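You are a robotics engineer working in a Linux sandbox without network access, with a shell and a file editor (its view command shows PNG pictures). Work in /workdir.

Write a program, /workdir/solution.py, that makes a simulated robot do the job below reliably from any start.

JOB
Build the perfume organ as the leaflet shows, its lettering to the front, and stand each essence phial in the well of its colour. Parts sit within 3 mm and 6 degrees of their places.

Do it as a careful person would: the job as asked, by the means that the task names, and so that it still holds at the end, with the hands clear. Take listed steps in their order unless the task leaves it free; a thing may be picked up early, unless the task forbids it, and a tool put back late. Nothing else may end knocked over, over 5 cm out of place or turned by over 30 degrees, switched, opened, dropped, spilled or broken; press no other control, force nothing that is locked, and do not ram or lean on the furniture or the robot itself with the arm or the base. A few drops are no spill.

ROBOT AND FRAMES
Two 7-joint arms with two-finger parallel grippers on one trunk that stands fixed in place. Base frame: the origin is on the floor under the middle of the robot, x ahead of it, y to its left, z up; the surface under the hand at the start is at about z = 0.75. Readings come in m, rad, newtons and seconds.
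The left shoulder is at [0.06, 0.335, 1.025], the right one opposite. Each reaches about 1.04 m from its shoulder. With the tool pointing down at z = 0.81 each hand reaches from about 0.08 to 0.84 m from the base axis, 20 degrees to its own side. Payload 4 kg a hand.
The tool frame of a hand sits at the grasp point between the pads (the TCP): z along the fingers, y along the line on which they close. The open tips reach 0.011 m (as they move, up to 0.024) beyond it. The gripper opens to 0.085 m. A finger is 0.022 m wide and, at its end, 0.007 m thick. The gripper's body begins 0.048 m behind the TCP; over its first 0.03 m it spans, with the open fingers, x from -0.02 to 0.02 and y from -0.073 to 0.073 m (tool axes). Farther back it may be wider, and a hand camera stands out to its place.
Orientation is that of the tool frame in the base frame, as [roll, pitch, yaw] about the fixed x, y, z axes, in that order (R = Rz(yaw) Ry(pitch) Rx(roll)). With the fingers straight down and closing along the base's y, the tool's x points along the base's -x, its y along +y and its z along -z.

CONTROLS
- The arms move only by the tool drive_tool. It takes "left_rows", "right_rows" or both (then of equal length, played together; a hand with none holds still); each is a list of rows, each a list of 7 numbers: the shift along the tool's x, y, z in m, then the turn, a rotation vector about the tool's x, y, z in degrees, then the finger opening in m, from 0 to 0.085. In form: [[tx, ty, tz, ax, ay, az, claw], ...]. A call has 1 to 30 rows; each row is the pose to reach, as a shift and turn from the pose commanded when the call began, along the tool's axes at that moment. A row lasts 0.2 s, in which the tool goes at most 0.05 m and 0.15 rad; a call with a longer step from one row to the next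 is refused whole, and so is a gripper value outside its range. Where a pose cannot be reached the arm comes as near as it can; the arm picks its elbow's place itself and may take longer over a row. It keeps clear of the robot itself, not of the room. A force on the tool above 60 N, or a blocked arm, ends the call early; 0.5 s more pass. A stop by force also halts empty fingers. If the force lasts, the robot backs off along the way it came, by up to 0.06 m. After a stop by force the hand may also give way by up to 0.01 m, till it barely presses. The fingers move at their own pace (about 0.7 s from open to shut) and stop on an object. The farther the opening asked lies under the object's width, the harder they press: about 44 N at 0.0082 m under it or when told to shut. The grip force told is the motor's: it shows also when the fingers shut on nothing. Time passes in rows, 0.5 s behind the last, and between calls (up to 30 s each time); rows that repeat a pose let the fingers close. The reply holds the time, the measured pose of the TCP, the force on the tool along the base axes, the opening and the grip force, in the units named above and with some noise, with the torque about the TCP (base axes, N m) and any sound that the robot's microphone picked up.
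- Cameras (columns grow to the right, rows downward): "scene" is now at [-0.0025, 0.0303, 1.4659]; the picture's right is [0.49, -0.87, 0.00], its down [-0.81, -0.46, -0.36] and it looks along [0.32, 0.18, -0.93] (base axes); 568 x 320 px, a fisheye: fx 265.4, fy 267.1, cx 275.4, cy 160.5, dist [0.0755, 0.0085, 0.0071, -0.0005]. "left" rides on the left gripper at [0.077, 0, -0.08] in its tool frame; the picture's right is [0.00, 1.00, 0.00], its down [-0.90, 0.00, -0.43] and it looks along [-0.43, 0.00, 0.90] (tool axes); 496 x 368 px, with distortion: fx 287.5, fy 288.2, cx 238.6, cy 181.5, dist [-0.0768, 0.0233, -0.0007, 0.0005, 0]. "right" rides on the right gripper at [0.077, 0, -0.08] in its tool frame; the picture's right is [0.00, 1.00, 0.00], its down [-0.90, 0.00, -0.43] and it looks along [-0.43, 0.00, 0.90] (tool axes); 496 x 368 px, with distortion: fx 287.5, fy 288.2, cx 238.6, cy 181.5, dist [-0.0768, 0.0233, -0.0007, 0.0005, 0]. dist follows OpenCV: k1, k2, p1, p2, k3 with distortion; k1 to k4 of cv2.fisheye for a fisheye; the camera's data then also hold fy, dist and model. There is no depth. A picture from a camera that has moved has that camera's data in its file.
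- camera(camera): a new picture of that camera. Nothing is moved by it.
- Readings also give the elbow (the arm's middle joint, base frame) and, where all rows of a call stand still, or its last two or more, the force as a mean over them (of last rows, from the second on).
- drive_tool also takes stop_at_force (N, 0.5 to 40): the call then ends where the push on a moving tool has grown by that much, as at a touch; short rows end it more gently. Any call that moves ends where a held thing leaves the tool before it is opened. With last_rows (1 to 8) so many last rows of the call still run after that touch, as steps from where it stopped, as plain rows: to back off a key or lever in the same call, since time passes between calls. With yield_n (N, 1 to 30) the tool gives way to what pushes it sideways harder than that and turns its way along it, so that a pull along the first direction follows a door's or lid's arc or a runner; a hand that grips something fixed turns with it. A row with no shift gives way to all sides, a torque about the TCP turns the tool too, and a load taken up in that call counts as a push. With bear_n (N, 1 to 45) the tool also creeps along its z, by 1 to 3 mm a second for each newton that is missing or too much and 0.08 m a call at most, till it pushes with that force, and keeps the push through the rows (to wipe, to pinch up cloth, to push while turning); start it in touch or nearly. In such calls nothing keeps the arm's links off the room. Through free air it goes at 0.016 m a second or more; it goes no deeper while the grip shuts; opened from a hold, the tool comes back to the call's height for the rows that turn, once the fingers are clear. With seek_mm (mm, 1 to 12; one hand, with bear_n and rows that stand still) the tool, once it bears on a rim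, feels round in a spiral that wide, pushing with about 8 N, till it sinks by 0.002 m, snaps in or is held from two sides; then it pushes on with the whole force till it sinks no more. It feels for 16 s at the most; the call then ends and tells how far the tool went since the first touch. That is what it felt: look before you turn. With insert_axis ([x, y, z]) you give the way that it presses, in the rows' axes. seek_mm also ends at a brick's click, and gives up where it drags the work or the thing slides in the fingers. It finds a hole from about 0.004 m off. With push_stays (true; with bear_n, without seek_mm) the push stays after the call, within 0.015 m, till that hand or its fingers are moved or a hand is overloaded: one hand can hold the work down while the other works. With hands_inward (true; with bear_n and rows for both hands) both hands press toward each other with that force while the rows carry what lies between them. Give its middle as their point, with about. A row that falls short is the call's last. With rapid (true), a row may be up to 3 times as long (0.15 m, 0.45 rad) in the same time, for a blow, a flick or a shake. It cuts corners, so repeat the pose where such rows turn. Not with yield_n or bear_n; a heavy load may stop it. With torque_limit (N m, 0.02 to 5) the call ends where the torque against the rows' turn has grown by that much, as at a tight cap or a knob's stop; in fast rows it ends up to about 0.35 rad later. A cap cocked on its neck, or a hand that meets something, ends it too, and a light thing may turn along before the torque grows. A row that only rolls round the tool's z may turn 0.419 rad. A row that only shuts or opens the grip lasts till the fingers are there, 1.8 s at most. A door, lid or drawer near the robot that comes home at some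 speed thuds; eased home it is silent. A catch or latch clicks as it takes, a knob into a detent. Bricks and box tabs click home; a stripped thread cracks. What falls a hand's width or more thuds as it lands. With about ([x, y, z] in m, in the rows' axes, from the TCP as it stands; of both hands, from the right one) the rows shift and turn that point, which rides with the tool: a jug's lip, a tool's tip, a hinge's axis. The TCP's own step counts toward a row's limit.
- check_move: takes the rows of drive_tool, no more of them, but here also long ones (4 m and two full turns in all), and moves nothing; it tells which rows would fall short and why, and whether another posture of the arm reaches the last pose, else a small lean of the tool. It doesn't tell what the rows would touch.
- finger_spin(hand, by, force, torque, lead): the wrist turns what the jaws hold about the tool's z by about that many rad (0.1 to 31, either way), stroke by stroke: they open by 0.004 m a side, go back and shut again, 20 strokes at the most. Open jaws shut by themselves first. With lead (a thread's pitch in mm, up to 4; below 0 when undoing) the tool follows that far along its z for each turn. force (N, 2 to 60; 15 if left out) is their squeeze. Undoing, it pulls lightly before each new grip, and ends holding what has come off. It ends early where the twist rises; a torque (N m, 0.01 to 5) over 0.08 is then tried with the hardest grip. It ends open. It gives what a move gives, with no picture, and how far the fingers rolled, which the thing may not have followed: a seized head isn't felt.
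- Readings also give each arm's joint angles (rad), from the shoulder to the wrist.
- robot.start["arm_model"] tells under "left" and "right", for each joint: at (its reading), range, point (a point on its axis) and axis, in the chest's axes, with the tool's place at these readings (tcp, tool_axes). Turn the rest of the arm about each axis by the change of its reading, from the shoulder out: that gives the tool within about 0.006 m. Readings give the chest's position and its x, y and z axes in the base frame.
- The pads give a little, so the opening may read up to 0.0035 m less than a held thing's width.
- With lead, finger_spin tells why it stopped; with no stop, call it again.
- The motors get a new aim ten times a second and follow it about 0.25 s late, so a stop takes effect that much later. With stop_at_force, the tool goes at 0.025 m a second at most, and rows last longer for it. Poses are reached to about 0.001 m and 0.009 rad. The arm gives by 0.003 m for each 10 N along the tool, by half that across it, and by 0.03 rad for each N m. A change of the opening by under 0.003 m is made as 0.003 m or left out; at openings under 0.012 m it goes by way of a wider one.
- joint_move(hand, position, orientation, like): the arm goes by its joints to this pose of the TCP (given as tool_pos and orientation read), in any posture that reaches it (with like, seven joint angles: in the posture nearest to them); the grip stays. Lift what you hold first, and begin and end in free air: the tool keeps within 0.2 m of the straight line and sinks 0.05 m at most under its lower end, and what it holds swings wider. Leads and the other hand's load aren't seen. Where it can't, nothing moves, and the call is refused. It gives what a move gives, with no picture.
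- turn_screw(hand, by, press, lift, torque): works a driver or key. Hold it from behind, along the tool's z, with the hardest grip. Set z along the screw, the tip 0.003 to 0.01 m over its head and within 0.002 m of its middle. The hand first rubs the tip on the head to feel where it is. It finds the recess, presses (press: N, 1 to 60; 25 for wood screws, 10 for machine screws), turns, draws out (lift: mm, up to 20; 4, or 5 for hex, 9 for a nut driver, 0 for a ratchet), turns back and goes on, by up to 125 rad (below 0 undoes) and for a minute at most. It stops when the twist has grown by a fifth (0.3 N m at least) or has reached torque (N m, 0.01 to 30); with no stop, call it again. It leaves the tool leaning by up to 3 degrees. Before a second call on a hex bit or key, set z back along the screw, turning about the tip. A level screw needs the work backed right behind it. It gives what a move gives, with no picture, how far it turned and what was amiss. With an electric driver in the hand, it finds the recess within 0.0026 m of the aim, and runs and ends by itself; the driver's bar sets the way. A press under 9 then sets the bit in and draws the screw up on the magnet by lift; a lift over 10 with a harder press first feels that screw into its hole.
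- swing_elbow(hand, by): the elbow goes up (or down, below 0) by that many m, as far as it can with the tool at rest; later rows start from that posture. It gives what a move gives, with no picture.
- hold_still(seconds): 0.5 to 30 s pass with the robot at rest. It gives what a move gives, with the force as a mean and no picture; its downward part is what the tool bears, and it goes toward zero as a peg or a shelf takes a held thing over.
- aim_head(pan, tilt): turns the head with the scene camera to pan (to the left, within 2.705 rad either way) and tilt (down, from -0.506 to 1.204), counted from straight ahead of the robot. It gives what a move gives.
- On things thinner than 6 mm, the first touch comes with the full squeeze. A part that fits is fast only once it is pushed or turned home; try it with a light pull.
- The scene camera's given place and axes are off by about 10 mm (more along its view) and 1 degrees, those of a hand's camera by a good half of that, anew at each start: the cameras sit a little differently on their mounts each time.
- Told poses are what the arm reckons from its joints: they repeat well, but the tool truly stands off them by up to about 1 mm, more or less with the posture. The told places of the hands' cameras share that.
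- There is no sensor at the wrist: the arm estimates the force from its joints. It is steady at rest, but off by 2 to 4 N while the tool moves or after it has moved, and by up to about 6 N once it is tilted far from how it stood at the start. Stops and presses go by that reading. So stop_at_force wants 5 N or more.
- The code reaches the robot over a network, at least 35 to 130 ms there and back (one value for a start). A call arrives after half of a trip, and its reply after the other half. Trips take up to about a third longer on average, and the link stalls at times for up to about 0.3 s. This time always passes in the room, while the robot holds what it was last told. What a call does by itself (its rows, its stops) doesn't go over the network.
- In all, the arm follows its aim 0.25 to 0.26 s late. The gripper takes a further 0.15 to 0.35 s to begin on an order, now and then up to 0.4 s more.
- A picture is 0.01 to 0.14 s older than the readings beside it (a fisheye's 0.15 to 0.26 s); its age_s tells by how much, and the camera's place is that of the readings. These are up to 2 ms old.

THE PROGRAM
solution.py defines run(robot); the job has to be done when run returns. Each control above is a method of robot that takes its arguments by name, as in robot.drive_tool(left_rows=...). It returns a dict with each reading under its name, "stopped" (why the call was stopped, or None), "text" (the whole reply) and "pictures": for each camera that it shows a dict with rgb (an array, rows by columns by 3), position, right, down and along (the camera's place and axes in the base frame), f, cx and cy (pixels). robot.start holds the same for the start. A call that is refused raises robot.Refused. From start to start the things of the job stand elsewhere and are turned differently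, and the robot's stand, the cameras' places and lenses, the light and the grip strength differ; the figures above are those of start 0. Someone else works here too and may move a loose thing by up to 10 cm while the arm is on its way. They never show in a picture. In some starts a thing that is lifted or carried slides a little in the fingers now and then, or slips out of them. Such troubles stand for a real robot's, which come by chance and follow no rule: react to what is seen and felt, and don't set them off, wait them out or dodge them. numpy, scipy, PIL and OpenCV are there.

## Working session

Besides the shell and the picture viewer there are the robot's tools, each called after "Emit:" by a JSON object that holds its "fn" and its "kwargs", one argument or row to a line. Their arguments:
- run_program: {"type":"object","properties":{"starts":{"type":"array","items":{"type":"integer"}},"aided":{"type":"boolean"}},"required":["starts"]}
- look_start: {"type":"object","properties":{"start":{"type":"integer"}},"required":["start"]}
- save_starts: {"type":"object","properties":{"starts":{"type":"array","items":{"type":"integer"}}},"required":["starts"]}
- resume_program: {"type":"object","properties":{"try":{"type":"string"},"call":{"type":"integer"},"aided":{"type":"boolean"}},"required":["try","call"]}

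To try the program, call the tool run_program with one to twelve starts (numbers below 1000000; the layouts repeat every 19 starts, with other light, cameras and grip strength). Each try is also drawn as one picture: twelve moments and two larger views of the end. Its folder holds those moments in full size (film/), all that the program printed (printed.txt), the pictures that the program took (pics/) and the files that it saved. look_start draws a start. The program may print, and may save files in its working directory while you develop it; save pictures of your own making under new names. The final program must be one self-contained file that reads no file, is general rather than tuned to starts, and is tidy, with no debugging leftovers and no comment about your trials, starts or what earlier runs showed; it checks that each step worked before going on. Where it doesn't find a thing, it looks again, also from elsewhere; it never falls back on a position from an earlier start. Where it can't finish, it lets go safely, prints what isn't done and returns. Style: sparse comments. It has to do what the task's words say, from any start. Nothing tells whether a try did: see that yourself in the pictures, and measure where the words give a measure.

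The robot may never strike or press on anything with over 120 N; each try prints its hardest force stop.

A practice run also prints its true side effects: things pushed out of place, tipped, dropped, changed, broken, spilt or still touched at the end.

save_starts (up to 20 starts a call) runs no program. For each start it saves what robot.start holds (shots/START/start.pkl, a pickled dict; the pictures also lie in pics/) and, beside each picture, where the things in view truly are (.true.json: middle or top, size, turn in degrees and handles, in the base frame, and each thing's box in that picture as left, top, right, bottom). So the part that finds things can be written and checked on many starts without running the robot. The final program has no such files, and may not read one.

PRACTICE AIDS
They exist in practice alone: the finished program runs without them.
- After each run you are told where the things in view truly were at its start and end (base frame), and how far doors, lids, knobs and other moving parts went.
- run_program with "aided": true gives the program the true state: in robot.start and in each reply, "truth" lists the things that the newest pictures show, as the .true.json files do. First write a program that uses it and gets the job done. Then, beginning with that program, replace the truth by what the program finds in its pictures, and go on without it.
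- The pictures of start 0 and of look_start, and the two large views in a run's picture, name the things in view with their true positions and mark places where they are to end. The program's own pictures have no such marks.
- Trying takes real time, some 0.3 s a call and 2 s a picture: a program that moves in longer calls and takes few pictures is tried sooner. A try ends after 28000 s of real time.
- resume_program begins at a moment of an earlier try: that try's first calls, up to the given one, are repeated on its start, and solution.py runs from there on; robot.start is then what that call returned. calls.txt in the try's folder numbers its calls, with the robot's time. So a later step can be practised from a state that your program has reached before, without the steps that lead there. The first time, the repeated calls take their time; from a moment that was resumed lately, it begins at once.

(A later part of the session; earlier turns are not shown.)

```bash
cd /workdir && cat src/c_vision.py src/d_search.py
```

```text
# ---------------------------------------------------------------- pictures and model fitting

MOUNT = pose([0.077, 0, -0.08], turn(Y, -25.48) @ turn(Z, 90))      # a hand camera in its tool's frame


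def camera_pose(picture):
    u, _, vt = np.linalg.svd(np.column_stack([picture['right'], picture['down'], picture['along']]))
    return pose(picture['position'], u @ vt)


def hue(rgb):
    r, g, b = np.moveaxis(np.log(np.asarray(rgb) + 8), -1, 0)
    return np.stack([r - g, b - g, (r + g + b) / 3], -1)


def likeness(rgb, tint):
    return np.exp(-0.5 * (((hue(rgb) - tint[0]) / tint[1]) ** 2).sum(-1))


class Eye:
    """What is known about one hand camera: its true mount, the error of its told place and its colour gains."""

    def __init__(self):
        self.fix, self.bias = np.eye(4), np.zeros(3)
        self.gain = np.ones(3)


class View:
    def __init__(self, picture, eye, width):
        self.eye, self.told = eye, shifted(camera_pose(picture), eye.bias)
        self.tool = self.told @ inverse(MOUNT)
        self.rgb = cv2.GaussianBlur(picture['rgb'].astype(np.float32), (0, 0), 0.6)
        self.focal = np.array([picture['f'], picture['fy']])
        self.centre = np.array([picture['cx'], picture['cy']])
        self.dist = picture['dist']
        self.hand = Thing(hand_shape(width), self.tool)
        self.tints = {}

    @property
    def T(self):
        return self.told @ self.eye.fix

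    def project(self, points):
        q = apply(inverse(self.T), points)
        depth = np.maximum(q[..., 2], 1e-6)
        x, y = np.clip(q[..., 0] / depth, -2, 2), np.clip(q[..., 1] / depth, -2, 2)
        k1, k2, p1, p2, k3 = self.dist
        r = x * x + y * y
        bent = np.stack([x * k + 2 * p1 * x * y + p2 * (r + 2 * x * x),
                         y * k + p1 * (r + 2 * y * y) + 2 * p2 * x * y], -1)
        return bent * self.focal + self.centre

    def inside(self, uv, margin=3):
        height, width = self.rgb.shape[:2]
        return ((uv >= margin) & (uv <= [width - 1 - margin, height - 1 - margin])).all(-1)

    def sample(self, uv, image=None):
        uv = np.float32(uv)
        grid = uv.reshape(len(uv), -1, 2)
        out = cv2.remap(self.rgb if image is None else image, grid, None, cv2.INTER_LINEAR,
                        borderMode=cv2.BORDER_REPLICATE)
        return out.reshape(*uv.shape[:-1], -1)

    def free(self):
        """1 where the picture is not taken up by the hand."""
        height, width = self.rgb.shape[:2]
        rays = (np.mgrid[2:width:4, 2:height:4].T.reshape(-1, 2) - self.centre) / self.focal
        rays *= 1 - self.dist[0] * (rays ** 2).sum(1, keepdims=True)
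        covered = hidden(self.hand, apply(self.T, 0.3 * np.c_[rays, np.ones(len(rays))]), self.T[:3, 3], 3 * MM)
        return cv2.resize(np.float32(~covered).reshape(height // 4, -1), (width, height))

    def likeness(self, tint):
        if tint not in self.tints:
            self.tints[tint] = np.float32(likeness(self.rgb * self.eye.gain, tint))
        return self.tints[tint]

    def colour(self, points, others=()):
        """The median colour at those of the points that it sees, or None."""
        points = points[self.sees(points, others)]
        return np.median(self.sample(self.project(points)), 0) * self.eye.gain if len(points) > 2 else None

    def sees(self, points, others=(), own=None):
        ok = self.inside(self.project(points))
        if not ok.any():
            return ok
        eye, inside = self.T[:3, 3], points[ok]
        middle = inside.mean(0)
        way, girth = unit(eye - middle), norm(inside - middle).max()
        covered = hidden(own, inside, eye, -0.3 * MM) if own else np.zeros(len(inside), bool)
        for thing in others if own and own.shape is self.hand.shape else [self.hand, *others]:
            if norm(np.cross(thing.middle - eye, way)) < girth + thing.shape.ball[1]:
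                covered |= hidden(thing, inside, eye, 1.5 * MM)
        ok[ok] = ~covered
        return ok


def hidden(thing, points, eye, grow):
    """Which lines of sight from the points to the eye pass through the thing."""
    back = inverse(thing.T)
    start = apply(back, points)
    way = apply(back, eye) - start
    way[abs(way) < 1e-9] = 1e-9
    hit = np.zeros(len(start), bool)
    for lo, hi, is_round in thing.shape.solids:
        a, b = (lo - grow - start) / way, (hi + grow - start) / way
        enter = np.maximum(np.minimum(a, b).max(1), 0)
        leave = np.minimum(np.maximum(a, b).min(1), 0.85)
        through = enter < leave
        if is_round:
            t = np.clip(-(start * way)[:, :2].sum(1) / (way ** 2)[:, :2].sum(1), enter, leave)
            through &= norm((start + t[:, None] * way)[:, :2]) < hi[0] + grow
        hit |= through
    return hit


class Matches:
    """The picture's edge nearest to each visible edge sample of a thing, within reach pixels."""

    def __init__(self, view, thing, others, reach):
        self.view = view
        rows = thing.shape.contour(apply(inverse(thing.T), view.T[:3, 3]))
        world = apply(thing.T, rows[:, :3])
        R = thing.T[:3, :3]
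        uv = view.project(world)
        tangent = view.project(world + MM * rows[:, 3:6] @ R.T) - uv
        keep = view.sees(world, others, thing) & (norm(tangent) > 0.25 * view.focal[0] * MM / norm(world - view.T[:3, 3]))
        rows, world, uv, tangent = rows[keep], world[keep], uv[keep], unit(tangent[keep])
        self.index = np.flatnonzero(keep)
        self.points, self.normal = rows[:, :3], tangent[:, ::-1] * [1, -1]
        self.found, self.weight = uv, np.zeros(len(uv))
        if not len(uv):
            return
        steps = np.arange(-reach - 1, reach + 1.01, 0.5)
        across = uv[:, None] + steps[:, None] * self.normal[:, None]
        profile = sum(view.sample(across + k * tangent[:, None]) for k in (-1, 0, 1)) / 3
        slope = profile[:, 2:] - profile[:, :-2]
        strength = norm(slope) / np.sqrt(profile.mean((1, 2))[:, None] / 120 + 0.15)
        sign = np.sign(((view.project(world + MM * rows[:, 6:] @ R.T) - uv) * self.normal).sum(1))
        sign[norm(rows[:, 6:]) == 0] = 0
        left, mid, right = strength[:, :-2], strength[:, 1:-1], strength[:, 2:]
        peak = (mid >= left) & (mid > right) & (sign[:, None] * slope[:, 1:-1, 1] >= 0)
        best = np.argmax(peak * np.sqrt(mid) * np.exp(-0.5 * (steps[2:-2] / reach) ** 2), 1)
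        at = np.arange(len(uv)), best
        shift = 0.25 * (right[at] - left[at]) / np.maximum(2 * mid[at] - left[at] - right[at], 1e-6)
        self.found = uv + (steps[2:-2][best] + shift * peak[at])[:, None] * self.normal
        self.weight = peak[at] * np.clip((mid[at] - 3) / 9, 0, 1)

    def linearise(self, T):
        """Pixel errors at pose T, the samples' places, and how the errors grow as those move."""
        world = apply(T, self.points)
        uv = self.view.project(world)
        slope = np.stack([((self.view.project(world + 1e-5 * e) - uv) * self.normal).sum(1) for e in (X, Y, Z)], 1)
        return ((uv - self.found) * self.normal).sum(1), world, slope / 1e-5


# support: the share of the visible edge samples that the pictures confirm; weakest: that for its worst axis
Fit = collections.namedtuple('Fit', 'T support weakest count information')
WIDE = (8, 5, 3, 2, 2)


def jacobian(T, world, slope):
    local = slope @ T[:3, :3]
    return np.hstack([local, np.cross(apply(inverse(T), world), local)])


def fit(shape, start, views, others, spread, frame=None, reaches=(5, 3, 2, 2)):
    """Moves a shape onto its edges; spread says how freely, along and about the axes of frame or the base's."""
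    thing = Thing(shape, start)
    A = adjoint(inverse(pose(start[:3, 3]) if frame is None else frame) @ start)
    stiffness = A.T @ np.diag(1 / np.square(spread)) @ A
    views = [view for view in views if view.inside(view.project(apply(start, shape.inner))).any()]
    for reach in reaches:
        matches = [m for m in (Matches(view, thing, others, reach) for view in views) if len(m.points)]
        for scale in (0.5 * reach, 0.3 * reach, 0.2 * reach):
            H, g = stiffness.copy(), stiffness @ offset(start, thing.T)
            for m in matches:
                error, world, slope = m.linearise(thing.T)
                J, w = jacobian(thing.T, world, slope), m.weight / (1 + (error / scale) ** 2)
                H += J.T @ (J * w[:, None])
                g += J.T @ (w * error)
            thing.T = nudged(thing.T, -np.linalg.solve(H, g))
    good, count, firm, whole = 0, 0, np.zeros(2), np.full(2, 1e-9)
    for m in matches:
        error, _, slope = m.linearise(thing.T)
        confirmed, bearing = m.weight * (abs(error) < 0.9), (unit(slope) @ thing.T[:3, :2]) ** 4
        good, count = good + confirmed.sum(), count + len(error)
        firm, whole = firm + confirmed @ bearing, whole + bearing.sum(0)
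    return Fit(thing.T, good / max(count, 1), (firm / whole).min(), count, H)


def merit(found):
    return (found.support - 0.4) * found.count


def polish(shape, found, views, others, spread):
    """Shakes a middling fit out of a false hold."""
    kicks = np.eye(6)[[0, 0, 1, 1, 2, 5]] * np.c_[[0.0035, 0.007, 0.0035, 0.007, 0.004, 0.035]]
    for _ in range(3 if 0.36 < found.support < 0.68 else 0):
        best = max((fit(shape, moved(found.T, kick), views, others, spread) for kick in (*kicks, *-kicks)), key=merit)
        if best.support < found.support + 0.02:
            break
        found = best
    return found


def refit(shape, T, views, others, firm, loose, guesses, frame=None):
    """The fit close to T, unless one of the other guesses leads to a plainly better one."""
    kept = fit(shape, T, views, others, firm, frame, WIDE)
    if kept.support > 0.75 and kept.weakest > 0.45:
        return kept
    other = max((fit(shape, guess, views, others, loose, frame, WIDE) for guess in guesses), key=merit)
    dbg('   refit', *['| %.2f %.2f %d %s' % (f.support, f.weakest, f.count, offset(T, f.T) * 1000) for f in (kept, other)])  # DBG
    gain = max(other.support - kept.support, (other.weakest - kept.weakest) / 2.5)
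    return other if other.support > max(0.65, kept.support) and gain > 0.2 else kept


# ---------------------------------------------------------------- searching the table

CELL = 0.0025
LOOSE = (0.01, 0.01, 0.006, 0.05, 0.05, 0.05)
TABLE = (0.12, 0.92, -0.54, 0.70)       # the region searched: x from, x to, y from, y to


def around(T, reach):
    x, y = T[:2, 3]
    return x - reach, x + reach, y - reach, y + reach


def level_plane(views, z, xs, ys):
    """For each view: where the cells of the level plane z lie in it, and how freely it sees them."""
    grid = np.stack(np.broadcast_arrays(xs[:, None], ys, z), -1)
    coarse = cv2.resize(grid, (len(ys) // 2, len(xs) // 2), interpolation=cv2.INTER_AREA)
    for view in views:
        uv = cv2.resize(np.float32(view.project(coarse)), (len(ys), len(xs)))
        inside = view.inside(uv, 4)
        if inside.any():
            yield view, uv, inside * view.sample(uv, view.free)[..., 0]


def edge_map(views, z, xs, ys):
    """Edge strength and direction (as a doubled angle) on the level plane z, over all views."""
    total, seen = np.zeros((len(xs), len(ys), 2), np.float32), np.full((len(xs), len(ys)), 0.1, np.float32)
    for view, uv, free in level_plane(views, z, xs, ys):
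        flat = cv2.GaussianBlur(view.sample(cv2.resize(uv, None, fx=2, fy=2)), (0, 0), 0.7)
        gx, gy = (cv2.Sobel(flat, -1, a, 1 - a, scale=1 / 8) for a in (0, 1))
        xx, yy, xy, light = (cv2.transform(a, np.ones((1, 3))) for a in (gx * gx, gy * gy, gx * gy, flat))
        edges = cv2.merge([a / (xx + yy + 20 + 0.25 * light) for a in (xx - yy, 2 * xy)])
        total += cv2.resize(edges, (len(ys), len(xs)), interpolation=cv2.INTER_AREA) * free[..., None]
        seen += free
    return cv2.split(total / np.maximum(seen, min(len(views), 3))[..., None])


def tint_map(views, z, xs, ys, tint):
    total, seen = np.zeros((len(xs), len(ys)), np.float32), np.full((len(xs), len(ys)), 0.1, np.float32)
    for view, uv, free in level_plane(views, z, xs, ys):
        total += view.sample(uv, view.likeness(tint))[..., 0] * free
        seen += free
    return total / seen


def scan(shape, rest, views, region, yaws):
    """The likely poses, best first, of a shape that rests like pose rest, shifted and turned on the table."""
    above = rest[:3, 3] + [1e-3, 0, 10]
    rows = shape.contour(apply(inverse(rest), above))
    points, tangents = apply(rest, rows[:, :3]), rows[:, 3:6] @ rest[:3, :3].T
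    keep = np.flatnonzero((abs(tangents[:, 2]) < 0.3) & ~hidden(Thing(shape, rest), points, above, -0.3 * MM))
    keep = keep[np.linspace(0, len(keep) - 1, min(len(keep), 90)).astype(int)]
    points, tangents, core = points[keep], tangents[keep], apply(rest, shape.core)
    pad = int(norm(np.vstack([points, core])[:, :2]).max() / CELL) + 2
    nx, ny = (2 * int((b - a) / CELL / 2) for a, b in (region[:2], region[2:]))
    xs, ys = (start + CELL * np.arange(-pad, n + pad) for start, n in ((region[0], nx), (region[2], ny)))

    def layers(points, make, *more):
        levels = np.round(points[:, 2] / 0.005)
        maps = {k: make(views, points[levels == k, 2].mean(), xs, ys, *more) for k in set(levels)}
        return [maps[k] for k in levels]

    def gather(points, maps, weights):
        total = np.zeros((nx, ny), np.float32)
        for (i, j, _), part, weight in zip(np.round(points / CELL).astype(int) + pad, maps, weights):
            cv2.scaleAdd(part[i:i + nx, j:j + ny], weight / len(points), total, total)
        return total

    (along, askew), tints = zip(*layers(points, edge_map)), layers(core, tint_map, shape.tint)
    best, best_yaw = np.zeros((nx, ny), np.float32), np.zeros((nx, ny))
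    for yaw in yaws:
        R = turn(Z, yaw).T
        doubled = 2 * (np.arctan2(tangents[:, 1], tangents[:, 0]) + np.radians(yaw + 90))
        score = gather(points @ R, along, np.cos(doubled)) + gather(points @ R, askew, np.sin(doubled))
        if len(core):
            score *= np.clip(gather(core @ R, tints, np.ones(len(core))) / 0.45, 0.2, 1) ** 2
        best_yaw[score > best] = yaw
        best = np.maximum(best, score)
    peaks = np.argwhere((best == cv2.dilate(best, np.ones((5, 5)))) & (best > 0.03))
    return [pose([xs[i + pad], ys[j + pad], 0], turn(Z, best_yaw[i, j])) @ rest
            for i, j in sorted(peaks, key=lambda at: -best[tuple(at)])[:100]]


def colours(thing, views, others):
    """The hue at each of the thing's marks, or NaN where no picture shows it."""
    found = []
    for points, facing, least in thing.shape.marks:
        points, facing = apply(thing.T, points), thing.T[:3, :3] @ facing
        seen = [view.colour(points, others) for view in views if unit(view.T[:3, 3] - points.mean(0)) @ facing >= least]
        seen = [colour for colour in seen if colour is not None]
        found.append(np.median(hue(seen), 0) if seen else [np.nan] * 3)
    return np.reshape(found, (-1, 3))


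def calibrate(eye, base, views):
    """Solves for the camera's true mount and the base's pose, from views of the base and the finger tips."""
    wobble = np.diag(np.square([0.2 * MM] * 3 + [0.0007] * 3))
    for stray in (0.035, 0.015, 0.006, 0.006):
        H = np.diag(1 / np.square([0.008] * 3 + [0.02] * 3 + [0.1, 0.1, 0.1, 0.002, 0.002, 1]))
        g = H @ np.r_[offset(np.eye(4), eye.fix), offset(level(base.T), base.T)]
        for view, seen in views.items():
            found = fit(base.shape, view.T @ seen, [view], [], LOOSE, reaches=(3, 2))
            views[view] = inverse(view.T) @ found.T
            if found.support < 0.75 or found.count < 80 or norm(offset(base.T, found.T)[:2]) > stray:
                continue
            # How the base seems to move as the mount does, in the base's axes.
            A = adjoint(inverse(views[view]))
            W = np.linalg.inv(np.linalg.inv(found.information) + A @ wobble @ A.T)
            J = np.hstack([A, -np.eye(6)])
            H += J.T @ W @ J
            g += J.T @ W @ offset(base.T, found.T)
            tips = fit(view.hand.shape, view.tool, [view], [], [0.005] * 3 + [1e-5] * 3, reaches=(8, 4, 2))
            if tips.support > 0.8:
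                J = np.hstack([adjoint(inverse(view.tool) @ view.T)[:3], np.zeros((3, 6))]) / (0.5 * MM)
                H += J.T @ J
                g += J.T @ offset(view.tool, tips.T)[:3] / (0.5 * MM)
        step = -np.linalg.solve(H, g)
        eye.fix, base.T = nudged(eye.fix, step[:6]), nudged(base.T, step[6:])
```

```bash
cd /workdir && cat src/e_scene.py src/f_joints.py
```

```text
# ---------------------------------------------------------------- what stands where

BASE, CHEEK, TIER, CREST = base_shape(), cheek_shape(), tier_shape(), crest_shape()
PHIAL, POT, LEAFLET = phial_shape(), pot_shape(), leaflet_shape()
SHAPES = (BASE, LEAFLET, CHEEK, TIER, CREST, PHIAL, POT)
STANDING = (0.004, 0.004, 0.001, 0.004, 0.004, 0.03)
FLAT = (0.004, 0.004, 0.003, 0.0005, 0.0005, 0.03)
HALF_TURN = pose(R=turn(Z, 180))
MAT = 0.009                     # how far the mat under the base stands above the table
LEDGES = 0.0185 + 0.016 * np.arange(7)      # about these heights the organ has faces that things can land on


class Part(Thing):
    """A thing of the job: the hues of its marks, its seat on another part, and what must be in place before it."""

    def __init__(self, name, shape, hues=(), on=None, seat=(0, 0, 0), needs=()):
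        super().__init__(shape, None, name)
        self.last = None        # its pose before it went missing
        self.lead = None        # while it is missing: a point where something like it was glimpsed
        self.hues, self.on, self.seat, self.needs = np.reshape(hues, (-1, 3)), on, pose(np.array(seat) * MM), needs

    @property
    def home(self):
        return self.on.T @ self.seat

    @property
    def ready(self):
        return self.on is not None and self.on.T is not None and all(part.placed for part in self.needs)

    @property
    def placed(self):
        if self.on is None or self.T is None or self.on.T is None:
            return False
        D = inverse(self.home) @ self.T
        return norm(D[:3, 3]) < 3 * MM and lean_of(D) < 4.5 and (abs(yaw_of(D)) < 4.5 or not self.shape.period)

    def mismatch(self, hues):
        """How far these hues are from the part's own; about 1 is usual."""
        costs = np.minimum((((hues - self.hues) / (0.13, 0.15, 0.3)) ** 2).mean(1), 12)
        return np.nanmean(costs) if np.isfinite(costs).any() else 3.0 * len(costs)


def askew(shape, T):
    """Poses near T, with one end or side raised."""
    size = np.ptp(shape.corners, axis=0)
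    turns = [turn(axis, sign * min(np.degrees(0.01 / length), 8)) for axis, length in ((X, size[1]), (Y, size[0]))
             for sign in (-1, 1)]
    return [T, shifted(T, 0.01 * Z)] + [shifted(T @ pose(R=R), up * Z) for R in turns for up in (0, 0.005)]


@functools.lru_cache(maxsize=None)
def carcass(parts):
    """The base with these parts in their seats, as one shape."""
    s = base_shape()
    for part in parts:
        s.join(part.shape, part.seat[:3, 3])
    return s


class Scene:
    def __init__(self):
        self.level = 0.759
        self.base, self.leaflet = Part('base', BASE), Part('leaflet', LEAFLET, [DARK_WOOD[0]])
        seats = [(0, CHANNEL_Y + (front + back) / 2, BOARD + top) for front, back, top in STEPS]
        cheeks = [Part(f'{side} cheek', CHEEK, [DARK_WOOD[0]], self.base, (x, CHANNEL_Y, BOARD))
                  for side, x in (('left', -SPAN), ('right', SPAN))]
        tiers = [Part(name, TIER, [COLOURS[name]] + [COLOURS[well] - 0.6 * Z for well in wells], self.base, seat, cheeks)
                 for (name, wells), seat in zip(ROWS.items(), seats)]
        crest = Part('crest', CREST, [PLATE, CREST_BACK], self.base, seats[3], cheeks)
        phials = [Part(f'{well} phial', PHIAL, [COLOURS[well]], tier, (x, 0, WELL_FLOOR), [tier])
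                  for tier in tiers[::-1] for x, well in zip(WELLS, ROWS[tier.name])]
        pot = Part('strip pot', POT, [AMBER[0]], self.base, (0, RING_Y, BOARD))
        self.steps = [cheeks, *([tier] for tier in tiers), [crest], phials, [pot]]
        self.parts = [part for step in self.steps for part in step]
        self.things = [self.base, self.leaflet, *self.parts]

    def known(self, *but):
        return [thing for thing in self.things if thing.T is not None and thing not in but]

    def missing(self, shape=None):
        return [thing for thing in self.things if thing.T is None and shape in (None, thing.shape)]

    def bears(self, part):
        return any(other.placed and part in other.needs for other in self.parts)

    def put(self, thing, T):
        """Gives a thing a new pose, or None if it is gone; what is seated on it goes along."""
        for part in self.parts:
            if part.on is thing and part.placed:
                self.put(part, None if T is None else T @ inverse(thing.T) @ part.T)
        thing.T, thing.last = T, thing.T

    def body(self, thing):
        """The shape by which a thing is measured, for the base with the frame built on it; and the other things."""
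        built = tuple(part for part in self.parts if part.on is thing and part.shape in (CHEEK, TIER) and part.placed)
        return carcass(built) if built else thing.shape, self.known(thing, *built)

    def shown(self, thing, view):
        shape, others = self.body(thing)
        return view.sees(apply(thing.T, shape.inner), others).mean() > (0.4 if thing is self.base else 0.6)

    def confirm(self, thing, views, hands=()):
        """The thing's pose by these pictures if they show it about where it was; else None."""
        shape, others = self.body(thing)
        others += hands
        found = refit(shape, thing.T, views, others, STANDING, LOOSE, askew(shape, thing.T))
        hues = colours(Thing(thing.shape, found.T), views, others)
        alike = found.support > 0.62 or np.isnan(hues).all() or thing.mismatch(hues) < 6
        dbg('  confirm', thing.name, [v.n for v in views], '%.2f %.2f' % (found.support, found.weakest), found.count, 'hue %.1f' % thing.mismatch(hues), change(thing.T, found.T) * 1000)  # DBG
        keep(views[-1], thing.name, [Thing(thing.shape, found.T)], others)  # DBG
        return found.T if alike and found.support > 0.8 * thing.shape.least and found.weakest > 0.22 else None

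    def review(self, views, region=TABLE):
        """Brings all that these pictures show well up to date."""
        for thing in self.things:
            buried = thing.shape is CHEEK and self.bears(thing)
            if thing.T is not None and thing is not self.leaflet and not buried:
                if sum(self.shown(thing, view) for view in views) > 1:
                    self.put(thing, self.confirm(thing, views))
        self.search(views, region)

    def search(self, views, region=TABLE):
        """Looks for all missing things: first standing on the table or in a seat, then as they may have fallen."""
        table = self.level - MAT / 2
        for thing in self.things:
            thing.lead = None
        for shape in filter(self.missing, SHAPES):
            fits = self.in_seats(shape, views) + self.resting(shape, shape.rests[0], table, views, region)
            for part, found in self.identify(shape, fits, views).items():
                part.T = found.T
        for shape in filter(self.missing, SHAPES[2:]):
            fits = [found for rest in shape.rests[1:] for found in self.resting(shape, rest, table, views, region)]
            plain = sum(found.support > 0.68 for found in self.identify(shape, fits, views).values())
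            if plain < len(self.missing(shape)) and self.base.T is not None:
                fits += [found for rest in shape.rests for up in LEDGES
                         for found in self.resting(shape, rest, self.level + up, views, around(self.base.T, 0.15))]
            for part, found in self.identify(shape, fits, views).items():
                part.T = found.T

    def in_seats(self, shape, views):
        known = self.known()
        return [refit(shape, part.home, views, known, STANDING, LOOSE, askew(shape, part.home))
                for part in self.parts if part.shape is shape and part.ready and not part.placed]

    def resting(self, shape, rest, z, views, region):
        """Fits of the shape where it may rest like this at about height z."""
        known, fits, R = self.known(), [], rest[:3, :3]
        yaws = range(0, max(shape.period, 1), 2) if R[2, 2] > 0 else range(0, 360, 2 if shape.period else 6)
        poses = scan(shape, shifted(rest, z * Z), views, region, yaws)
        free = (T for T in poses if not Thing(shape, shifted(T, MAT / 2 * Z)).clashes(known))
        for T in itertools.islice(free, len(self.missing(shape)) + (6 if z < self.level else 2)):
            found = max((fit(shape, shifted(T, Z * up), views, known, LOOSE) for up in (-MAT / 2, MAT / 2)),
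                        key=lambda f: f.support)
            flat = turn(Z, yaw_of(found.T[:3, :3] @ R.T)) @ R
            flat = fit(shape, pose(Thing(shape, found.T).middle - flat @ shape.ball[0], flat), views, known, FLAT)
            fits.append(flat if flat.support > found.support - 0.05 else found)
        fits.sort(key=merit, reverse=True)
        if shape.period and sum(found.support > 0.68 for found in fits) < len(self.missing(shape)):
            fits[:4] = [polish(shape, found, views, known, LOOSE) for found in fits[:4]]
        return fits

    def identify(self, shape, fits, views):
        """Tells by the colours which fit is which missing part, and which way round."""
        wanted, known, chosen = self.missing(shape), self.known(), {}
        for found in sorted(fits, key=lambda found: (found.support > shape.least, merit(found)), reverse=True):
            thing = Thing(shape, found.T)
            if found.support > 0.38 and found.count > 30 and not thing.clashes(known + list(chosen)):
                chosen[thing] = found
        costs, turned = np.zeros((len(wanted), len(chosen))), {}
        for j, (thing, found) in enumerate(chosen.items()):
            others = known + [other for other in chosen if other is not thing and chosen[other].support > shape.least]
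            ways = [thing.T, thing.T @ HALF_TURN][:1 + (shape.period == 180)]
            hues = [colours(Thing(shape, T), views, others) for T in ways]
            for i, part in enumerate(wanted):
                cost = [part.mismatch(seen) for seen in hues]
                costs[i, j], turned[i, j] = min(cost), found._replace(T=ways[np.argmin(cost)])
                if min(cost) < 2.5 and part.lead is None:
                    part.lead = thing.middle
                if found.support < shape.least or len(cost) > 1 and np.ptp(cost) < 0.8:
                    costs[i, j] = np.inf
        pairs = zip(*linear_sum_assignment(np.minimum(costs, 2.5) + 0.1 * np.arange(len(chosen))))
        pairs = list(pairs); [dbg('  found', wanted[i].name, '%.2f hue %.1f lean %.0f' % (turned[i, j].support, costs[i, j], lean_of(turned[i, j].T)), turned[i, j].T[:3, 3] * 1000) for i, j in pairs if costs[i, j] < 2.5]  # DBG
        return {wanted[i]: turned[i, j] for i, j in pairs if costs[i, j] < 2.5}


class Room:
    """The known things, and where the missing ones last stood, as obstacles."""

    def __init__(self, scene, *but, hands=()):
        ghosts = [Thing(thing.shape, thing.last) for thing in scene.missing() if thing.last is not None and thing not in but]
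        self.things = scene.known(*but) + ghosts + list(hands)
        self.cloud = np.vstack([np.zeros((0, 3))] + [apply(thing.T, thing.shape.skin) for thing in self.things])
        unseen = ghosts + [Thing(thing.shape, shifted(thing.shape.rests[0], scene.level * Z)) for thing in scene.missing()]
        self.floor = max([scene.level + STRIPS_TOP * MM] + [apply(thing.T, thing.shape.corners)[:, 2].max() for thing in unseen])

    def gap(self, shape, T):
        return shape.distance(apply(inverse(T), self.cloud))

    def screened(self, points, T):
        """The share of the points that something hides from the camera of a hand at pose T."""
        eye = apply(T, MOUNT[:3, 3])
        near = [thing for thing in self.things if norm(thing.middle - eye) < thing.shape.ball[1] + 0.2]
        return np.any([np.zeros(len(points))] + [hidden(thing, points, eye, 2 * MM) for thing in near], 0).mean()

    def leeway(self, shape, T):
        """The gap, also to whatever may have come to stand on the table unseen."""
        return min(apply(T, shape.corners)[:, 2].min() - self.floor, self.gap(shape, T))

# ---------------------------------------------------------------- the arms

DOWN = np.diag([-1.0, 1.0, -1.0])
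OPEN = 0.085
SWIVEL = 18                     # by how many degrees an easy posture has the elbow leaning outward
EASY = 140                      # the left hand's heading in the middle of its wrist's range
HOVER = 0.07                    # how far above a grip the hand stops to look


def aimed(heading, tilt=0.0):
    """Tool axes for a hand whose camera faces this heading; tilt tips the fingers that way."""
    return turn(Z, heading) @ turn(Y, -tilt) @ DOWN


def watching(point, distance, R):
    """The tool pose with axes R whose camera has the point in the middle of its picture."""
    return pose(point - R @ apply(MOUNT, distance * Z), R)


def between(A, B, lap=0, step=0.04, angle=0.12):
    """Poses from A to B, going lap further times round the vertical."""
    D = B[:3, :3] @ A[:3, :3].T
    twist = np.degrees(np.arctan2(D[1, 0] - D[0, 1], D[0, 0] + D[1, 1])) + 360 * lap
    swing = rotvec(A[:3, :3].T @ turn(Z, -twist) @ B[:3, :3])
    way = B[:3, 3] - A[:3, 3]
    count = max(1, int(np.ceil(max(norm(way) / step, (abs(np.radians(twist)) + norm(swing)) / angle))))
    return [pose(A[:3, 3] + s * way, turn(Z, s * twist) @ A[:3, :3] @ Rotation.from_rotvec(s * swing).as_matrix())
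            for s in np.arange(1, count + 1) / count]


class Joints:
    """The arm's chain, to foresee which ways of the tool it can follow."""

    def __init__(self, model, chest, sign):
        self.sign = sign
        self.zero, self.range = np.array(model['at']), np.array(model['range'])
        self.points = apply(chest, model['point'])
        self.axes = unit(np.array(model['axis']) @ chest[:3, :3].T)
        self.tool = chest @ pose(model['tcp'], Rotation.from_matrix(np.transpose(model['tool_axes'])).as_matrix())

    def chain(self, q):
        turns = Rotation.from_rotvec(self.axes * (q - self.zero)[:, None]).as_matrix()
        T, axes, points = np.eye(4), [], []
        for R, axis, point in zip(turns, self.axes, self.points):
            axes.append(T[:3, :3] @ axis)
            points.append(apply(T, point))
            T = T @ pose(point - R @ point, R)
        return T @ self.tool, np.array(axes), np.array(points)

    def forward(self, q):
        T, axes, points = self.chain(q)
        return T, np.vstack([np.cross(axes, T[:3, 3] - points).T, axes.T])

    def swivel(self, q):
        """By how many degrees the elbow leans outward from its highest place."""
        _, shoulder, _, elbow, _, wrist, _ = self.chain(q)[2]
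        side = unit(np.cross(Z, wrist - shoulder))
        up = unit(np.cross(wrist - shoulder, side))
        return np.degrees(np.arctan2(self.sign * side @ (elbow - shoulder), up @ (elbow - shoulder)))

    def wrist(self, T):
        """Where the wrist is from the shoulder, with the tool at pose T."""
        return T[:3, 3] - 0.3 * T[:3, 2] - self.points[1]

    def ascent(self, T, z):
        """Poses that lead from T to height z: straight up as far as the arm reaches, then in toward the shoulder."""
        wrist, rise = self.wrist(T), max(z - T[2, 3], 0)
        out = norm(wrist[:2])
        lift = np.clip(np.sqrt(max(0.728 ** 2 - out ** 2, 0)) - wrist[2], 0, rise)
        inward = out - np.sqrt(max(0.675 ** 2 - (wrist[2] + rise) ** 2, 0.1))
        return [shifted(T, lift * Z)] + [shifted(T, np.r_[-inward / out * wrist[:2], rise])] * int(inward > 0)

    def posture(self, T):
        """Joint angles for pose T with the elbow leaning a little outward, or None."""
        x, y, _ = self.wrist(T)
        q = np.array([-self.sign * np.arctan2(y, x) - 0.35, 0.6, -0.5, 1.4, 0.3, 1.4, 0.0])
        start = self.forward(q)[0]
        for target in between(start, T, step=0.08, angle=0.3) + [T] * 5:
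            F, J = self.forward(q)
            lean = self.swivel(q)
            slope = [(self.swivel(q + 1e-4 * e) - lean) / 1e-4 for e in np.eye(7)[:4]] + [0] * 3
            error = np.r_[change(F, target), np.clip(SWIVEL - lean, -10, 10)]
            J = np.vstack([J, slope])
            q = q + J.T @ np.linalg.solve(J @ J.T + 1e-4 * np.eye(7), error)
        q = np.radians(wrap(np.degrees(q)))
        return q if norm(error[:6]) < 0.002 and self.room(q) > 0.06 else None

    def room(self, q):
        return min((q - self.range[:, 0]).min(), (self.range[:, 1] - q).min())

    def follow(self, q, poses):
        """The last joint angles on this way, and the least room that the joints keep to their ends."""
        q, room = np.array(q), np.inf
        for target in poses:
            for _ in range(3):
                T, J = self.forward(q)
                error = change(T, target)
                q = q + J.T @ np.linalg.solve(J @ J.T + 1e-4 * np.eye(6), error)
            room = min(room, self.room(q))
            if norm(error[:3]) > 0.002 or room < 0:
                return q, -1.0
        return q, room

    def legs(self, q, corners):
        """The legs of a way through the corner poses that the joints can follow, or None."""
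        legs = []
        for A, B in zip(corners, corners[1:]):
            for lap in (0, 1, -1) if norm(rotvec(inverse(A) @ B)) > 0.1 else (0,):
                leg = between(A, B, lap)
                end, room = self.follow(q, leg)
                if room > 0.06:
                    break
            else:
                return None
            legs, q = legs + [leg], end
        return legs

    def perch(self, T, z):
        """A pose near T at height z, with the tool upright, in which the joints have room to all sides."""
        x, y = np.clip(T[:2, 3] * [1, self.sign], (0.38, 0.05), (0.48, 0.45))
        return pose([x, y * self.sign, z], aimed(yaw_of(T) + 180))

    def detours(self, A, B):
        """Lists of poses to pass between A and B, for ever more awkward turns of the tool."""
        half = between(A, B, step=norm(B[:3, 3] - A[:3, 3]) / 1.5 + MM, angle=10)[0]
        inner = shifted(half, X * (0.42 - half[0, 3] + 0.3 * half[0, 2]))
        hub = pose(self.perch(half, half[2, 3])[:3, 3], aimed(EASY * self.sign))
        return [], [inner], [hub], [self.perch(A, A[2, 3]), hub, self.perch(B, B[2, 3])]


def route(room, bodies, joints, q, start, end):
    """The lowest clear way up, across and down for the hand and its load (shapes and their poses on the tool)."""
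    def clear(T):
        return all(room.leeway(shape, T @ at) > 0.018 for shape, at in bodies)

    for detour in range(4):
        for top in np.arange(min(start[2, 3], end[2, 3], 1.2), 1.21, 0.02):
            up, down = joints.ascent(start, top), joints.ascent(end, top)
            corners = [*up, *joints.detours(up[-1], down[-1])[detour], *down[::-1]]
            if all(map(clear, corners)):
                legs = joints.legs(q, [start, *corners, end])
                if legs is None or any(room.gap(bodies[0][0], T) < 0 for T in legs[-1]):
                    break
                if all(clear(T) for leg in legs[1:-1] for T in leg):
                    route.detour = detour  # DBG
                    return [T for leg in legs for T in leg]
    return None
```

```bash
cd /workdir && cat src/g_arm.py src/h_grips.py src/i_moves.py
```

```text
class Trouble(Exception):
    """A step did not go as planned; point, if given, is where to look anew."""

    def __init__(self, what, point=None):
        super().__init__(what)
        self.point = point


class Arm:
    def __init__(self, robot, side):
        self.robot, self.side, self.sign = robot, side, 1 if side == 'left' else -1
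        start = robot.start
        chest = pose(start['chest position'], np.transpose(start['chest axes']))
        self.joints = Joints(start['arm_model'][side], chest, self.sign)
        self.eye = Eye()
        self.slant = np.zeros(6)        # how the camera's told pose differs from the tool's readings
        self.note(start)
        self.aim, self.doubt, self.claw = self.told, 0.3, OPEN     # the pose last commanded, as far as known
        self.looks = 0
        self.held, self.grip = None, None
        self.hold, self.origin = None, None     # the held part's pose in the tool's frame, and where it can go back to

    def note(self, reply):
        def read(name):
            return np.array(reply[f'{self.side}_{name}'])
        self.told = pose(read('tool_pos'), Rotation.from_euler('xyz', read('orientation')).as_matrix())
        self.T = moved(self.told, self.slant)
        self.q, self.force, self.width = read('joint angles'), read('contact_force'), float(read('width'))

    def correct(self, by):
        """Takes into account that the tool stands off its readings by this much."""
        self.eye.bias = self.eye.bias + by
        self.slant[:3] += by

    def play(self, poses, claw=None, **options):
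        """Drives through the poses; returns why the arm stopped early, if it did."""
        self.claw = self.claw if claw is None else float(np.clip(claw, 0, OPEN))
        for first in range(0, len(poses), 24):
            part = [moved(T, -self.slant) for T in poses[first:first + 24]]
            rows = [[*d[:3], *np.degrees(d[3:]), self.claw] for d in (offset(self.aim, T) for T in part)]
            try:
                reply = self.robot.drive_tool(**{f'{self.side}_rows': np.array(rows).tolist()}, **options)
            except self.robot.Refused as refusal:
                raise Trouble(f'a move of the {self.side} arm was refused: {refusal}') from None
            self.note(reply)
            miss = offset(part[-1], self.told)
            if reply['stopped'] or 'bear_n' in options or norm(miss[:3]) > 0.012 or norm(miss[3:]) > 0.06:
                self.aim, self.doubt = self.told, 3.0
                self.check_hold('left the tool' in str(reply['stopped']))
                return reply['stopped'] or 'fell short'
            self.doubt += 3.0 * (norm(miss[:3]) > 0.003)
            share = self.doubt / (self.doubt + 1) * (norm(self.force) < 6)
            self.aim, self.doubt = nudged(part[-1], share * miss), (1 - share) * self.doubt + 0.003
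            self.check_hold()
        return None

    def check_hold(self, gone=False):
        if self.held:
            self.held.T = self.T @ self.hold
        if self.held and (gone or self.width < self.grip.width - 0.0045):
            part, self.held = self.held, None
            part.T = part.last = None
            raise Trouble(f'the {part.name} slipped out of the fingers', self.T[:3, 3])

    def drive(self, poses, **options):
        stopped = self.play(poses, **options)
        if stopped:
            raise Trouble(f'the {self.side} arm stopped: {stopped}')

    def strain(self, T):
        """How awkward the tool pose is for this arm."""
        wrist = self.joints.wrist(T)
        stretch, heading = norm(wrist), wrap(yaw_of(T) + 180 - EASY * self.sign)
        if stretch > 0.722 or norm(wrist[:2]) < 0.14 or T[2, 2] > -0.4:
            return np.inf
        return np.interp(stretch, (0.62, 0.69, 0.722), (0, 1.4, 4.5)) + (heading / 170) ** 4 + (T[2, 2] + 1) * 3

    def reaches(self, T, room=0.0):
        q = self.joints.posture(T) if self.strain(T) < np.inf else None
        return q is not None and self.joints.room(q) > room

    @property
    def hand(self):
        return Thing(hand_shape(max(self.claw, self.width)), self.T)

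    @property
    def goal(self):
        return moved(self.aim, self.slant)

    def line(self, T, step=0.012):
        self.drive(between(self.goal, T, step=step))

    def sink(self, T, step=0.003, force=7, up=Z):
        """Goes down to T, or to a touch; any shift aside is made at once."""
        drop = (self.goal - T)[:3, 3] @ up
        above = shifted(T, max(drop - 0.0015, 0) * up)
        return self.play(between(self.goal, above, step=0.003) + between(above, T, step=step), stop_at_force=force)

    def rise(self, by):
        self.line(shifted(self.goal, by * Z))

    def fingers(self, claw):
        self.play([self.goal], claw)

    def unwind(self, T):
        """Goes to T by the joints, into an easy posture; for free air only."""
        q = self.joints.posture(T)
        if q is None:
            return
        T = moved(T, -self.slant)
        try:
            self.note(self.robot.joint_move(hand=self.side, position=T[:3, 3].tolist(), like=q.tolist(),
                                            orientation=Rotation.from_matrix(T[:3, :3]).as_euler('xyz').tolist()))
        except self.robot.Refused:
            return
        self.aim, self.doubt = self.told, 1.0
        self.check_hold()

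    def look(self, exact=False):
        """exact: after a move straight up or down, which leaves the arm on its commanded pose."""
        view = View(self.robot.camera(camera=self.side)['pictures'][self.side], self.eye, self.width)
        self.looks += 1
        seen(self, view)  # DBG
        self.slant += change(self.T, view.tool) / min(self.looks, 5)
        self.T = view.tool
        if exact:
            self.aim, self.doubt = moved(self.T, -self.slant), 0.0
        return view


# ---------------------------------------------------------------- grips

# T: the tool in the part's frame; sunk: the fingers go into the part's own wells
Grip = collections.namedtuple('Grip', 'T width opening cost sunk', defaults=[False])
PAD = 0.008                     # from a finger's tip to the middle of its pad
SLIGHT = (0, 15, -15, 30, -30, 42)


def grips(rest, point, width, headings, tilts=SLIGHT, cost=0.0):
    """Roomy and narrow grips with the pads at this point (mm) of a part that rests so, or just clear of the table."""
    found, width = [], width * MM
    for heading, tilt in itertools.product(headings, tilts):
        R, pads = aimed(heading, tilt), apply(rest, np.array(point) * MM)
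        pads[2] = max(pads[2], 2.5 * MM + 0.011 * abs(R[2, 0]) + PAD * abs(R[2, 2]))
        T = inverse(rest) @ pose(pads - (tip_reach(width) - PAD) * R[:, 2], R)
        found += [Grip(T, width, width + play, cost + extra + (tilt / 25) ** 2 + 0.3 * (tilt < 0))
                  for play, extra in ((0.014, 0), (0.007, 1.5))]
    return found


UPRIGHT = np.eye(4)
GRIPS = {
    CHEEK: grips(UPRIGHT, (0, 28, 70), 10, [90], (12, 20, 30, 40, 50)) + grips(UPRIGHT, (0, 0, 38), 10, [90], cost=1.5)
    + grips(UPRIGHT, (0, 71, 142), 10, [90, -90], cost=4)
    + [grip for rest in CHEEK.rests[1:] for z in (118, 145) for grip in grips(rest, (0, 72, z), 18, [0, 180], (0, -20))],
    TIER: [grip for z in (0, 13, 16) for grip in grips(UPRIGHT, (0, 0, z), 44, [0, 180], cost=z / 12)]
    + [grip._replace(opening=0.043, sunk=True) for grip in grips(UPRIGHT, (0, 0, 15), 24, [90, -90], [0], 5.5)[::2]],
    CREST: grips(UPRIGHT, (-32, 0, 30), 12, [0]) + grips(UPRIGHT, (32, 0, 30), 12, [180])
    + [grip for rest in (CREST.rests[1], CREST.rests[1] @ HALF_TURN) for x in (-76, -50, 50, 76)
       for grip in grips(rest, (x, 0, 23), 46, [0, 180], (0, 20, -20), abs(x) / 100)],
    PHIAL: grips(UPRIGHT, (0, 0, 51), 20, [0], SLIGHT + (55,))
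    + grips(PHIAL.rests[1], (0, 0, 50), 20, [90], (-35, -45, -55)) + grips(PHIAL.rests[1], (0, 0, 20), 25, [90, -90])
    + grips(PHIAL.rests[1], (0, 0, PHIAL_TOP / 2), PHIAL_TOP, [0, 180], cost=2),
    POT: grips(UPRIGHT, (0, 0, 21), 24, [0], SLIGHT + (55,))
    + grips(POT.rests[1], (0, 0, 22), 24, [90], (-35, -45)) + grips(POT.rests[1], (0, 0, 16), 24, [90, -90]),
}
SPINS = [pose(R=turn(Z, angle)) for angle in range(0, 360, 30)]

# pick, place: poses of the part, which for a round one include how it is spun
Plan = collections.namedtuple('Plan', 'arm grip pick place cost')


def bottom(shape, T):
    return (shape.skin @ T[2, :3]).min() + T[2, 3]


def backed(T, by):
    return shifted(T, -by * T[:3, 2])


def apart(first, second):
    """Whether two hands can take up and leave these grips on one part."""
    def hand(grip, back):
        return Thing(hand_shape(grip.opening), backed(grip.T, back))

    return first.T[:3, 2] @ second.T[:3, 2] < 0.6 and all(
        hand(first, a).distance(apply(other.T, other.shape.skin)) > 0.012
        for a, b in ((0, 0), (0, 0.035), (0.035, 0)) for other in [hand(second, b)])


class Planner:
    """Chooses the arms and the grips that take a part from where it is to another pose with most room."""

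    def __init__(self, scene, arms, part, shunned=()):
        self.arms, self.part, self.room, self.shunned = arms, part, Room(scene, part), shunned
        self.grips = sorted(GRIPS[part.shape], key=lambda grip: grip.cost)

    def crowding(self, at, grip):
        """How tight it is for the open hand to come down on the part at this pose."""
        T, hand, shape = at @ grip.T, hand_shape(grip.opening), self.part.shape
        if apply(T, hand_shape(grip.width).corners)[:, 2].min() < bottom(shape, at) + 1.5 * MM:
            return np.inf
        least = FAR
        for up in (0, 0.012, 0.035, HOVER):
            own = FAR if grip.sunk else hand.distance(apply(inverse(shifted(T, up * Z)) @ at, shape.skin))
            least = min(least, self.room.gap(hand, shifted(T, up * Z)), 2 * own)
            if least < 1.5 * MM:
                return np.inf
        raised = shifted(at, 0.016 * Z)
        return 0.008 / least + 12 * self.room.screened(apply(raised, shape.inner), raised @ grip.T)

    def best(self, arm, at, grip):
        """The cost and the spin of the part that are best for this grip."""
        spins = [at @ spin for spin in SPINS] if self.part.shape.period == 0 else [at]
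        best = np.inf, None
        penalty = 3 * sum(plan.arm is arm and np.allclose(plan.grip.T[:3, :3], grip.T[:3, :3]) for plan in self.shunned)
        for strain, T in sorted(((arm.strain(shifted(T @ grip.T, HOVER * Z)), T) for T in spins), key=lambda pair: pair[0]):
            if strain < best[0] and abs((T @ grip.T)[2, 1]) < 0.25:
                cost = strain + penalty + self.crowding(T, grip)
                if cost < best[0] and arm.reaches(T @ grip.T):
                    best = cost, T
        return best

    def passable(self, plan):
        start, end = (shifted(T @ plan.grip.T, 0.04 * Z) for T in (plan.pick, plan.place))
        bodies = [(hand_shape(plan.grip.width), np.eye(4)), (self.part.shape, inverse(plan.grip.T))]
        q = plan.arm.joints.posture(start)
        return q is not None and route(self.room, bodies, plan.arm.joints, q, start, end) is not None

    def direct(self, end):
        """One plan that does it, as a list; empty if there is none."""
        found, least = [], np.inf
        for grip, arm in itertools.product(self.grips, self.arms):
            if grip.cost + 1.5 < least:
                first, pick = self.best(arm, self.part.T, grip)
                second, place = self.best(arm, end, grip) if pick is not None else (np.inf, None)
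                plan = Plan(arm, grip, pick, place, grip.cost + first + second)
                if plan.cost < least and self.passable(plan):
                    found, least = [plan], plan.cost
        return found

    def handed(self, end):
        """Two plans that pass the part from hand to hand in the air; empty if there are none."""
        def options(at):
            return [Plan(arm, grip, T, T, grip.cost + cost) for grip, arm in itertools.product(self.grips, self.arms)
                    for cost, T in [self.best(arm, at, grip)] if T is not None]

        pairs = [(a, b) for a, b in itertools.product(options(self.part.T), options(end)) if a.arm is not b.arm]
        for giving, taking in sorted(pairs, key=lambda pair: pair[0].cost + pair[1].cost)[:200]:
            for T in itertools.islice(self.meetings(giving, taking), 3 * apart(giving.grip, taking.grip)):
                plans = [giving._replace(place=T), taking._replace(pick=T)]
                if all(map(self.passable, plans)):
                    return plans
        return []

    def meetings(self, giving, taking):
        """Poses of the part, low and in free air, at which both hands slant down to it from their own sides."""
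        a, b, shape = giving.grip.T[:3, 2], taking.grip.T[:3, 2], self.part.shape
        across, up = -giving.arm.sign * unit(a - b), -unit(a + b)
        for z, x, y, yaw in itertools.product(np.arange(0.92, 1.13, 0.04), (0.42, 0.34, 0.5), (0, -0.12, 0.12), (0, 25, -25)):
            R = turn(Z, yaw) @ np.array([np.cross(across, up), across, up])
            T = pose([x, y, z] - R @ shape.ball[0], R)
            tools = [(plan, backed(T @ plan.grip.T, back)) for plan in (giving, taking) for back in (0, HOVER)]
            if (self.room.leeway(shape, T) > 0.03
                    and all(self.room.leeway(hand_shape(plan.grip.opening), tool) > 0.03 for plan, tool in tools)
                    and all(plan.arm.reaches(tool, 0.25) for plan, tool in tools)):
                yield T

# ---------------------------------------------------------------- getting about and looking

SURVEY = [(0.36, -0.36), (0.52, -0.40), (0.60, -0.24), (0.40, -0.16), (0.34, 0.0), (0.54, 0.0)]
MIDDLE = 0.1                    # the y about which the left arm mirrors the survey
WOOD_SPOTS = np.array([(x, y, BOARD) for x in range(-90, 91, 10) for y in range(-60, 101, 10)]) * MM


class Workshop:
    def __init__(self, robot):
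        self.robot, self.scene = robot, Scene()
        self.arms = [Arm(robot, 'right'), Arm(robot, 'left')]

    def other(self, arm):
        return self.arms[arm is self.arms[0]]

    def route(self, arm, end):
        room = Room(self.scene, arm.held, hands=[self.other(arm).hand])
        bodies = [(arm.hand.shape, np.eye(4))] + [(part.shape, arm.hold) for part in [arm.held] if part]
        return route(room, bodies, arm.joints, arm.q, arm.goal, end)

    def travel(self, arm, end):
        """Takes the hand to this pose; returns whether there was a way."""
        if not self.other(arm).held or arm.held:
            self.park(self.other(arm))
        return self.reach(arm, end)

    def reach(self, arm, end):
        way = self.route(arm, end)
        if way is None or abs(arm.joints.swivel(arm.q) - SWIVEL) > (55 if arm.held else 22):
            self.unwind(arm)
            way = self.route(arm, end)
        if way is not None:
            arm.drive(way)
        return way is not None

    def unwind(self, arm):
        """High above the table, brings the arm into an easy posture."""
        high = arm.joints.perch(arm.goal, 1.13)
        way = self.route(arm, high)
        if way is not None:
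            arm.drive(way)
            dbg(' NOTE unwind', arm.side, arm.held.name) if arm.held else 0  # DBG
            arm.unwind(high)

    def park(self, arm):
        spot = pose([0.42, 0.56 * arm.sign, 1.12], aimed(180))
        if norm(arm.T[:3, 3] - spot[:3, 3]) > 0.03 and not self.reach(arm, spot):
            raise Trouble(f'the {arm.side} arm finds no way aside')

    def inspect(self, arm, point, distance, headings):
        """Pictures of a point from several sides."""
        views, room = [], Room(self.scene)
        for heading in headings:
            for farther, tilt in itertools.product((0, 0.03, 0.07, 0.12, 0.18), (0, -20, 20, 35)):
                T = watching(point, distance + farther, aimed(heading * arm.sign, tilt))
                if arm.strain(T) < 4 and room.leeway(hand_shape(OPEN), T) > 0.02 and arm.reaches(T):
                    if self.travel(arm, T):
                        views.append(arm.look())
                    break
        return views

    def sweep(self, arm, shift=0.0):
        """Pictures of this arm's side of the table, from straight above."""
        views, R = [], aimed(90 * arm.sign, -25)
        for x, y in SURVEY:
            eye = np.array([x + shift, MIDDLE - y if arm.sign > 0 else y, 1.2])
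            if self.travel(arm, pose(eye - R @ MOUNT[:3, 3], R)):
                views.append(arm.look())
        return views

    def base_in(self, view, near=None):
        """The base's pose by one picture alone, or None."""
        region, yaws = (TABLE, range(0, 360, 2)) if near is None else (around(near, 0.04), yaw_of(near) + np.arange(-4, 5, 2))
        poses = scan(BASE, pose(self.scene.level * Z), [view], region, yaws)[:4]
        found = max((fit(BASE, T, [view], [], LOOSE) for T in poses), key=lambda f: (f.support - 0.5) * f.count, default=None)
        return found.T if found and found.support > 0.8 and found.count > 120 else None

    def survey(self):
        """Finds everything, and calibrates both hand cameras on the base."""
        scene, base, views, sightings = self.scene, self.scene.base, [], {}
        for arm in self.arms:
            own = self.sweep(arm)
            for shift in (0.08, -0.08, None):
                near = next((T for T in map(self.base_in, own[::-1]) if T is not None), None)
                if near is not None:
                    break
                if shift is None:
                    raise Trouble('the base is not found')
                own += self.sweep(arm, shift)
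            own += self.inspect(arm, near[:3, 3] + 0.02 * Z, 0.4, (20, 110, 190, 260))
            sightings[arm] = {view: inverse(view.T) @ T for view in own for T in [self.base_in(view, near)] if T is not None}
            base.T = level(near)
            calibrate(arm.eye, base, sightings[arm])
            woods = [view.colour(apply(base.T, WOOD_SPOTS)) for view in own]
            arm.eye.gain = BASE_RGB / np.median([wood for wood in woods if wood is not None], 0)
            views += own
        scene.level = base.T[2, 3]
        scene.search(views)
        places = {}
        for arm in self.arms[::-1]:
            for view in self.inspect(arm, base.T[:3, 3] + 0.02 * Z, 0.21, (260, 190, 110, 20)):
                sightings[arm][view] = inverse(view.T) @ base.T
            calibrate(arm.eye, base, sightings[arm])
            dbg('cal', arm.side, len(sightings[arm]), offset(np.eye(4), arm.eye.fix) * 1000, base.T[:3, 3] * 1000, yaw_of(base.T))  # DBG
            places[arm] = base.T[:3, 3]
        for arm in self.arms:
            gap = places[self.other(arm)] - places[arm]
            if norm(gap) < 4 * MM:
                arm.correct(gap / 2)
                base.T = pose(places[arm] + gap / 2, base.T[:3, :3])
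        scene.level = base.T[2, 3]
```

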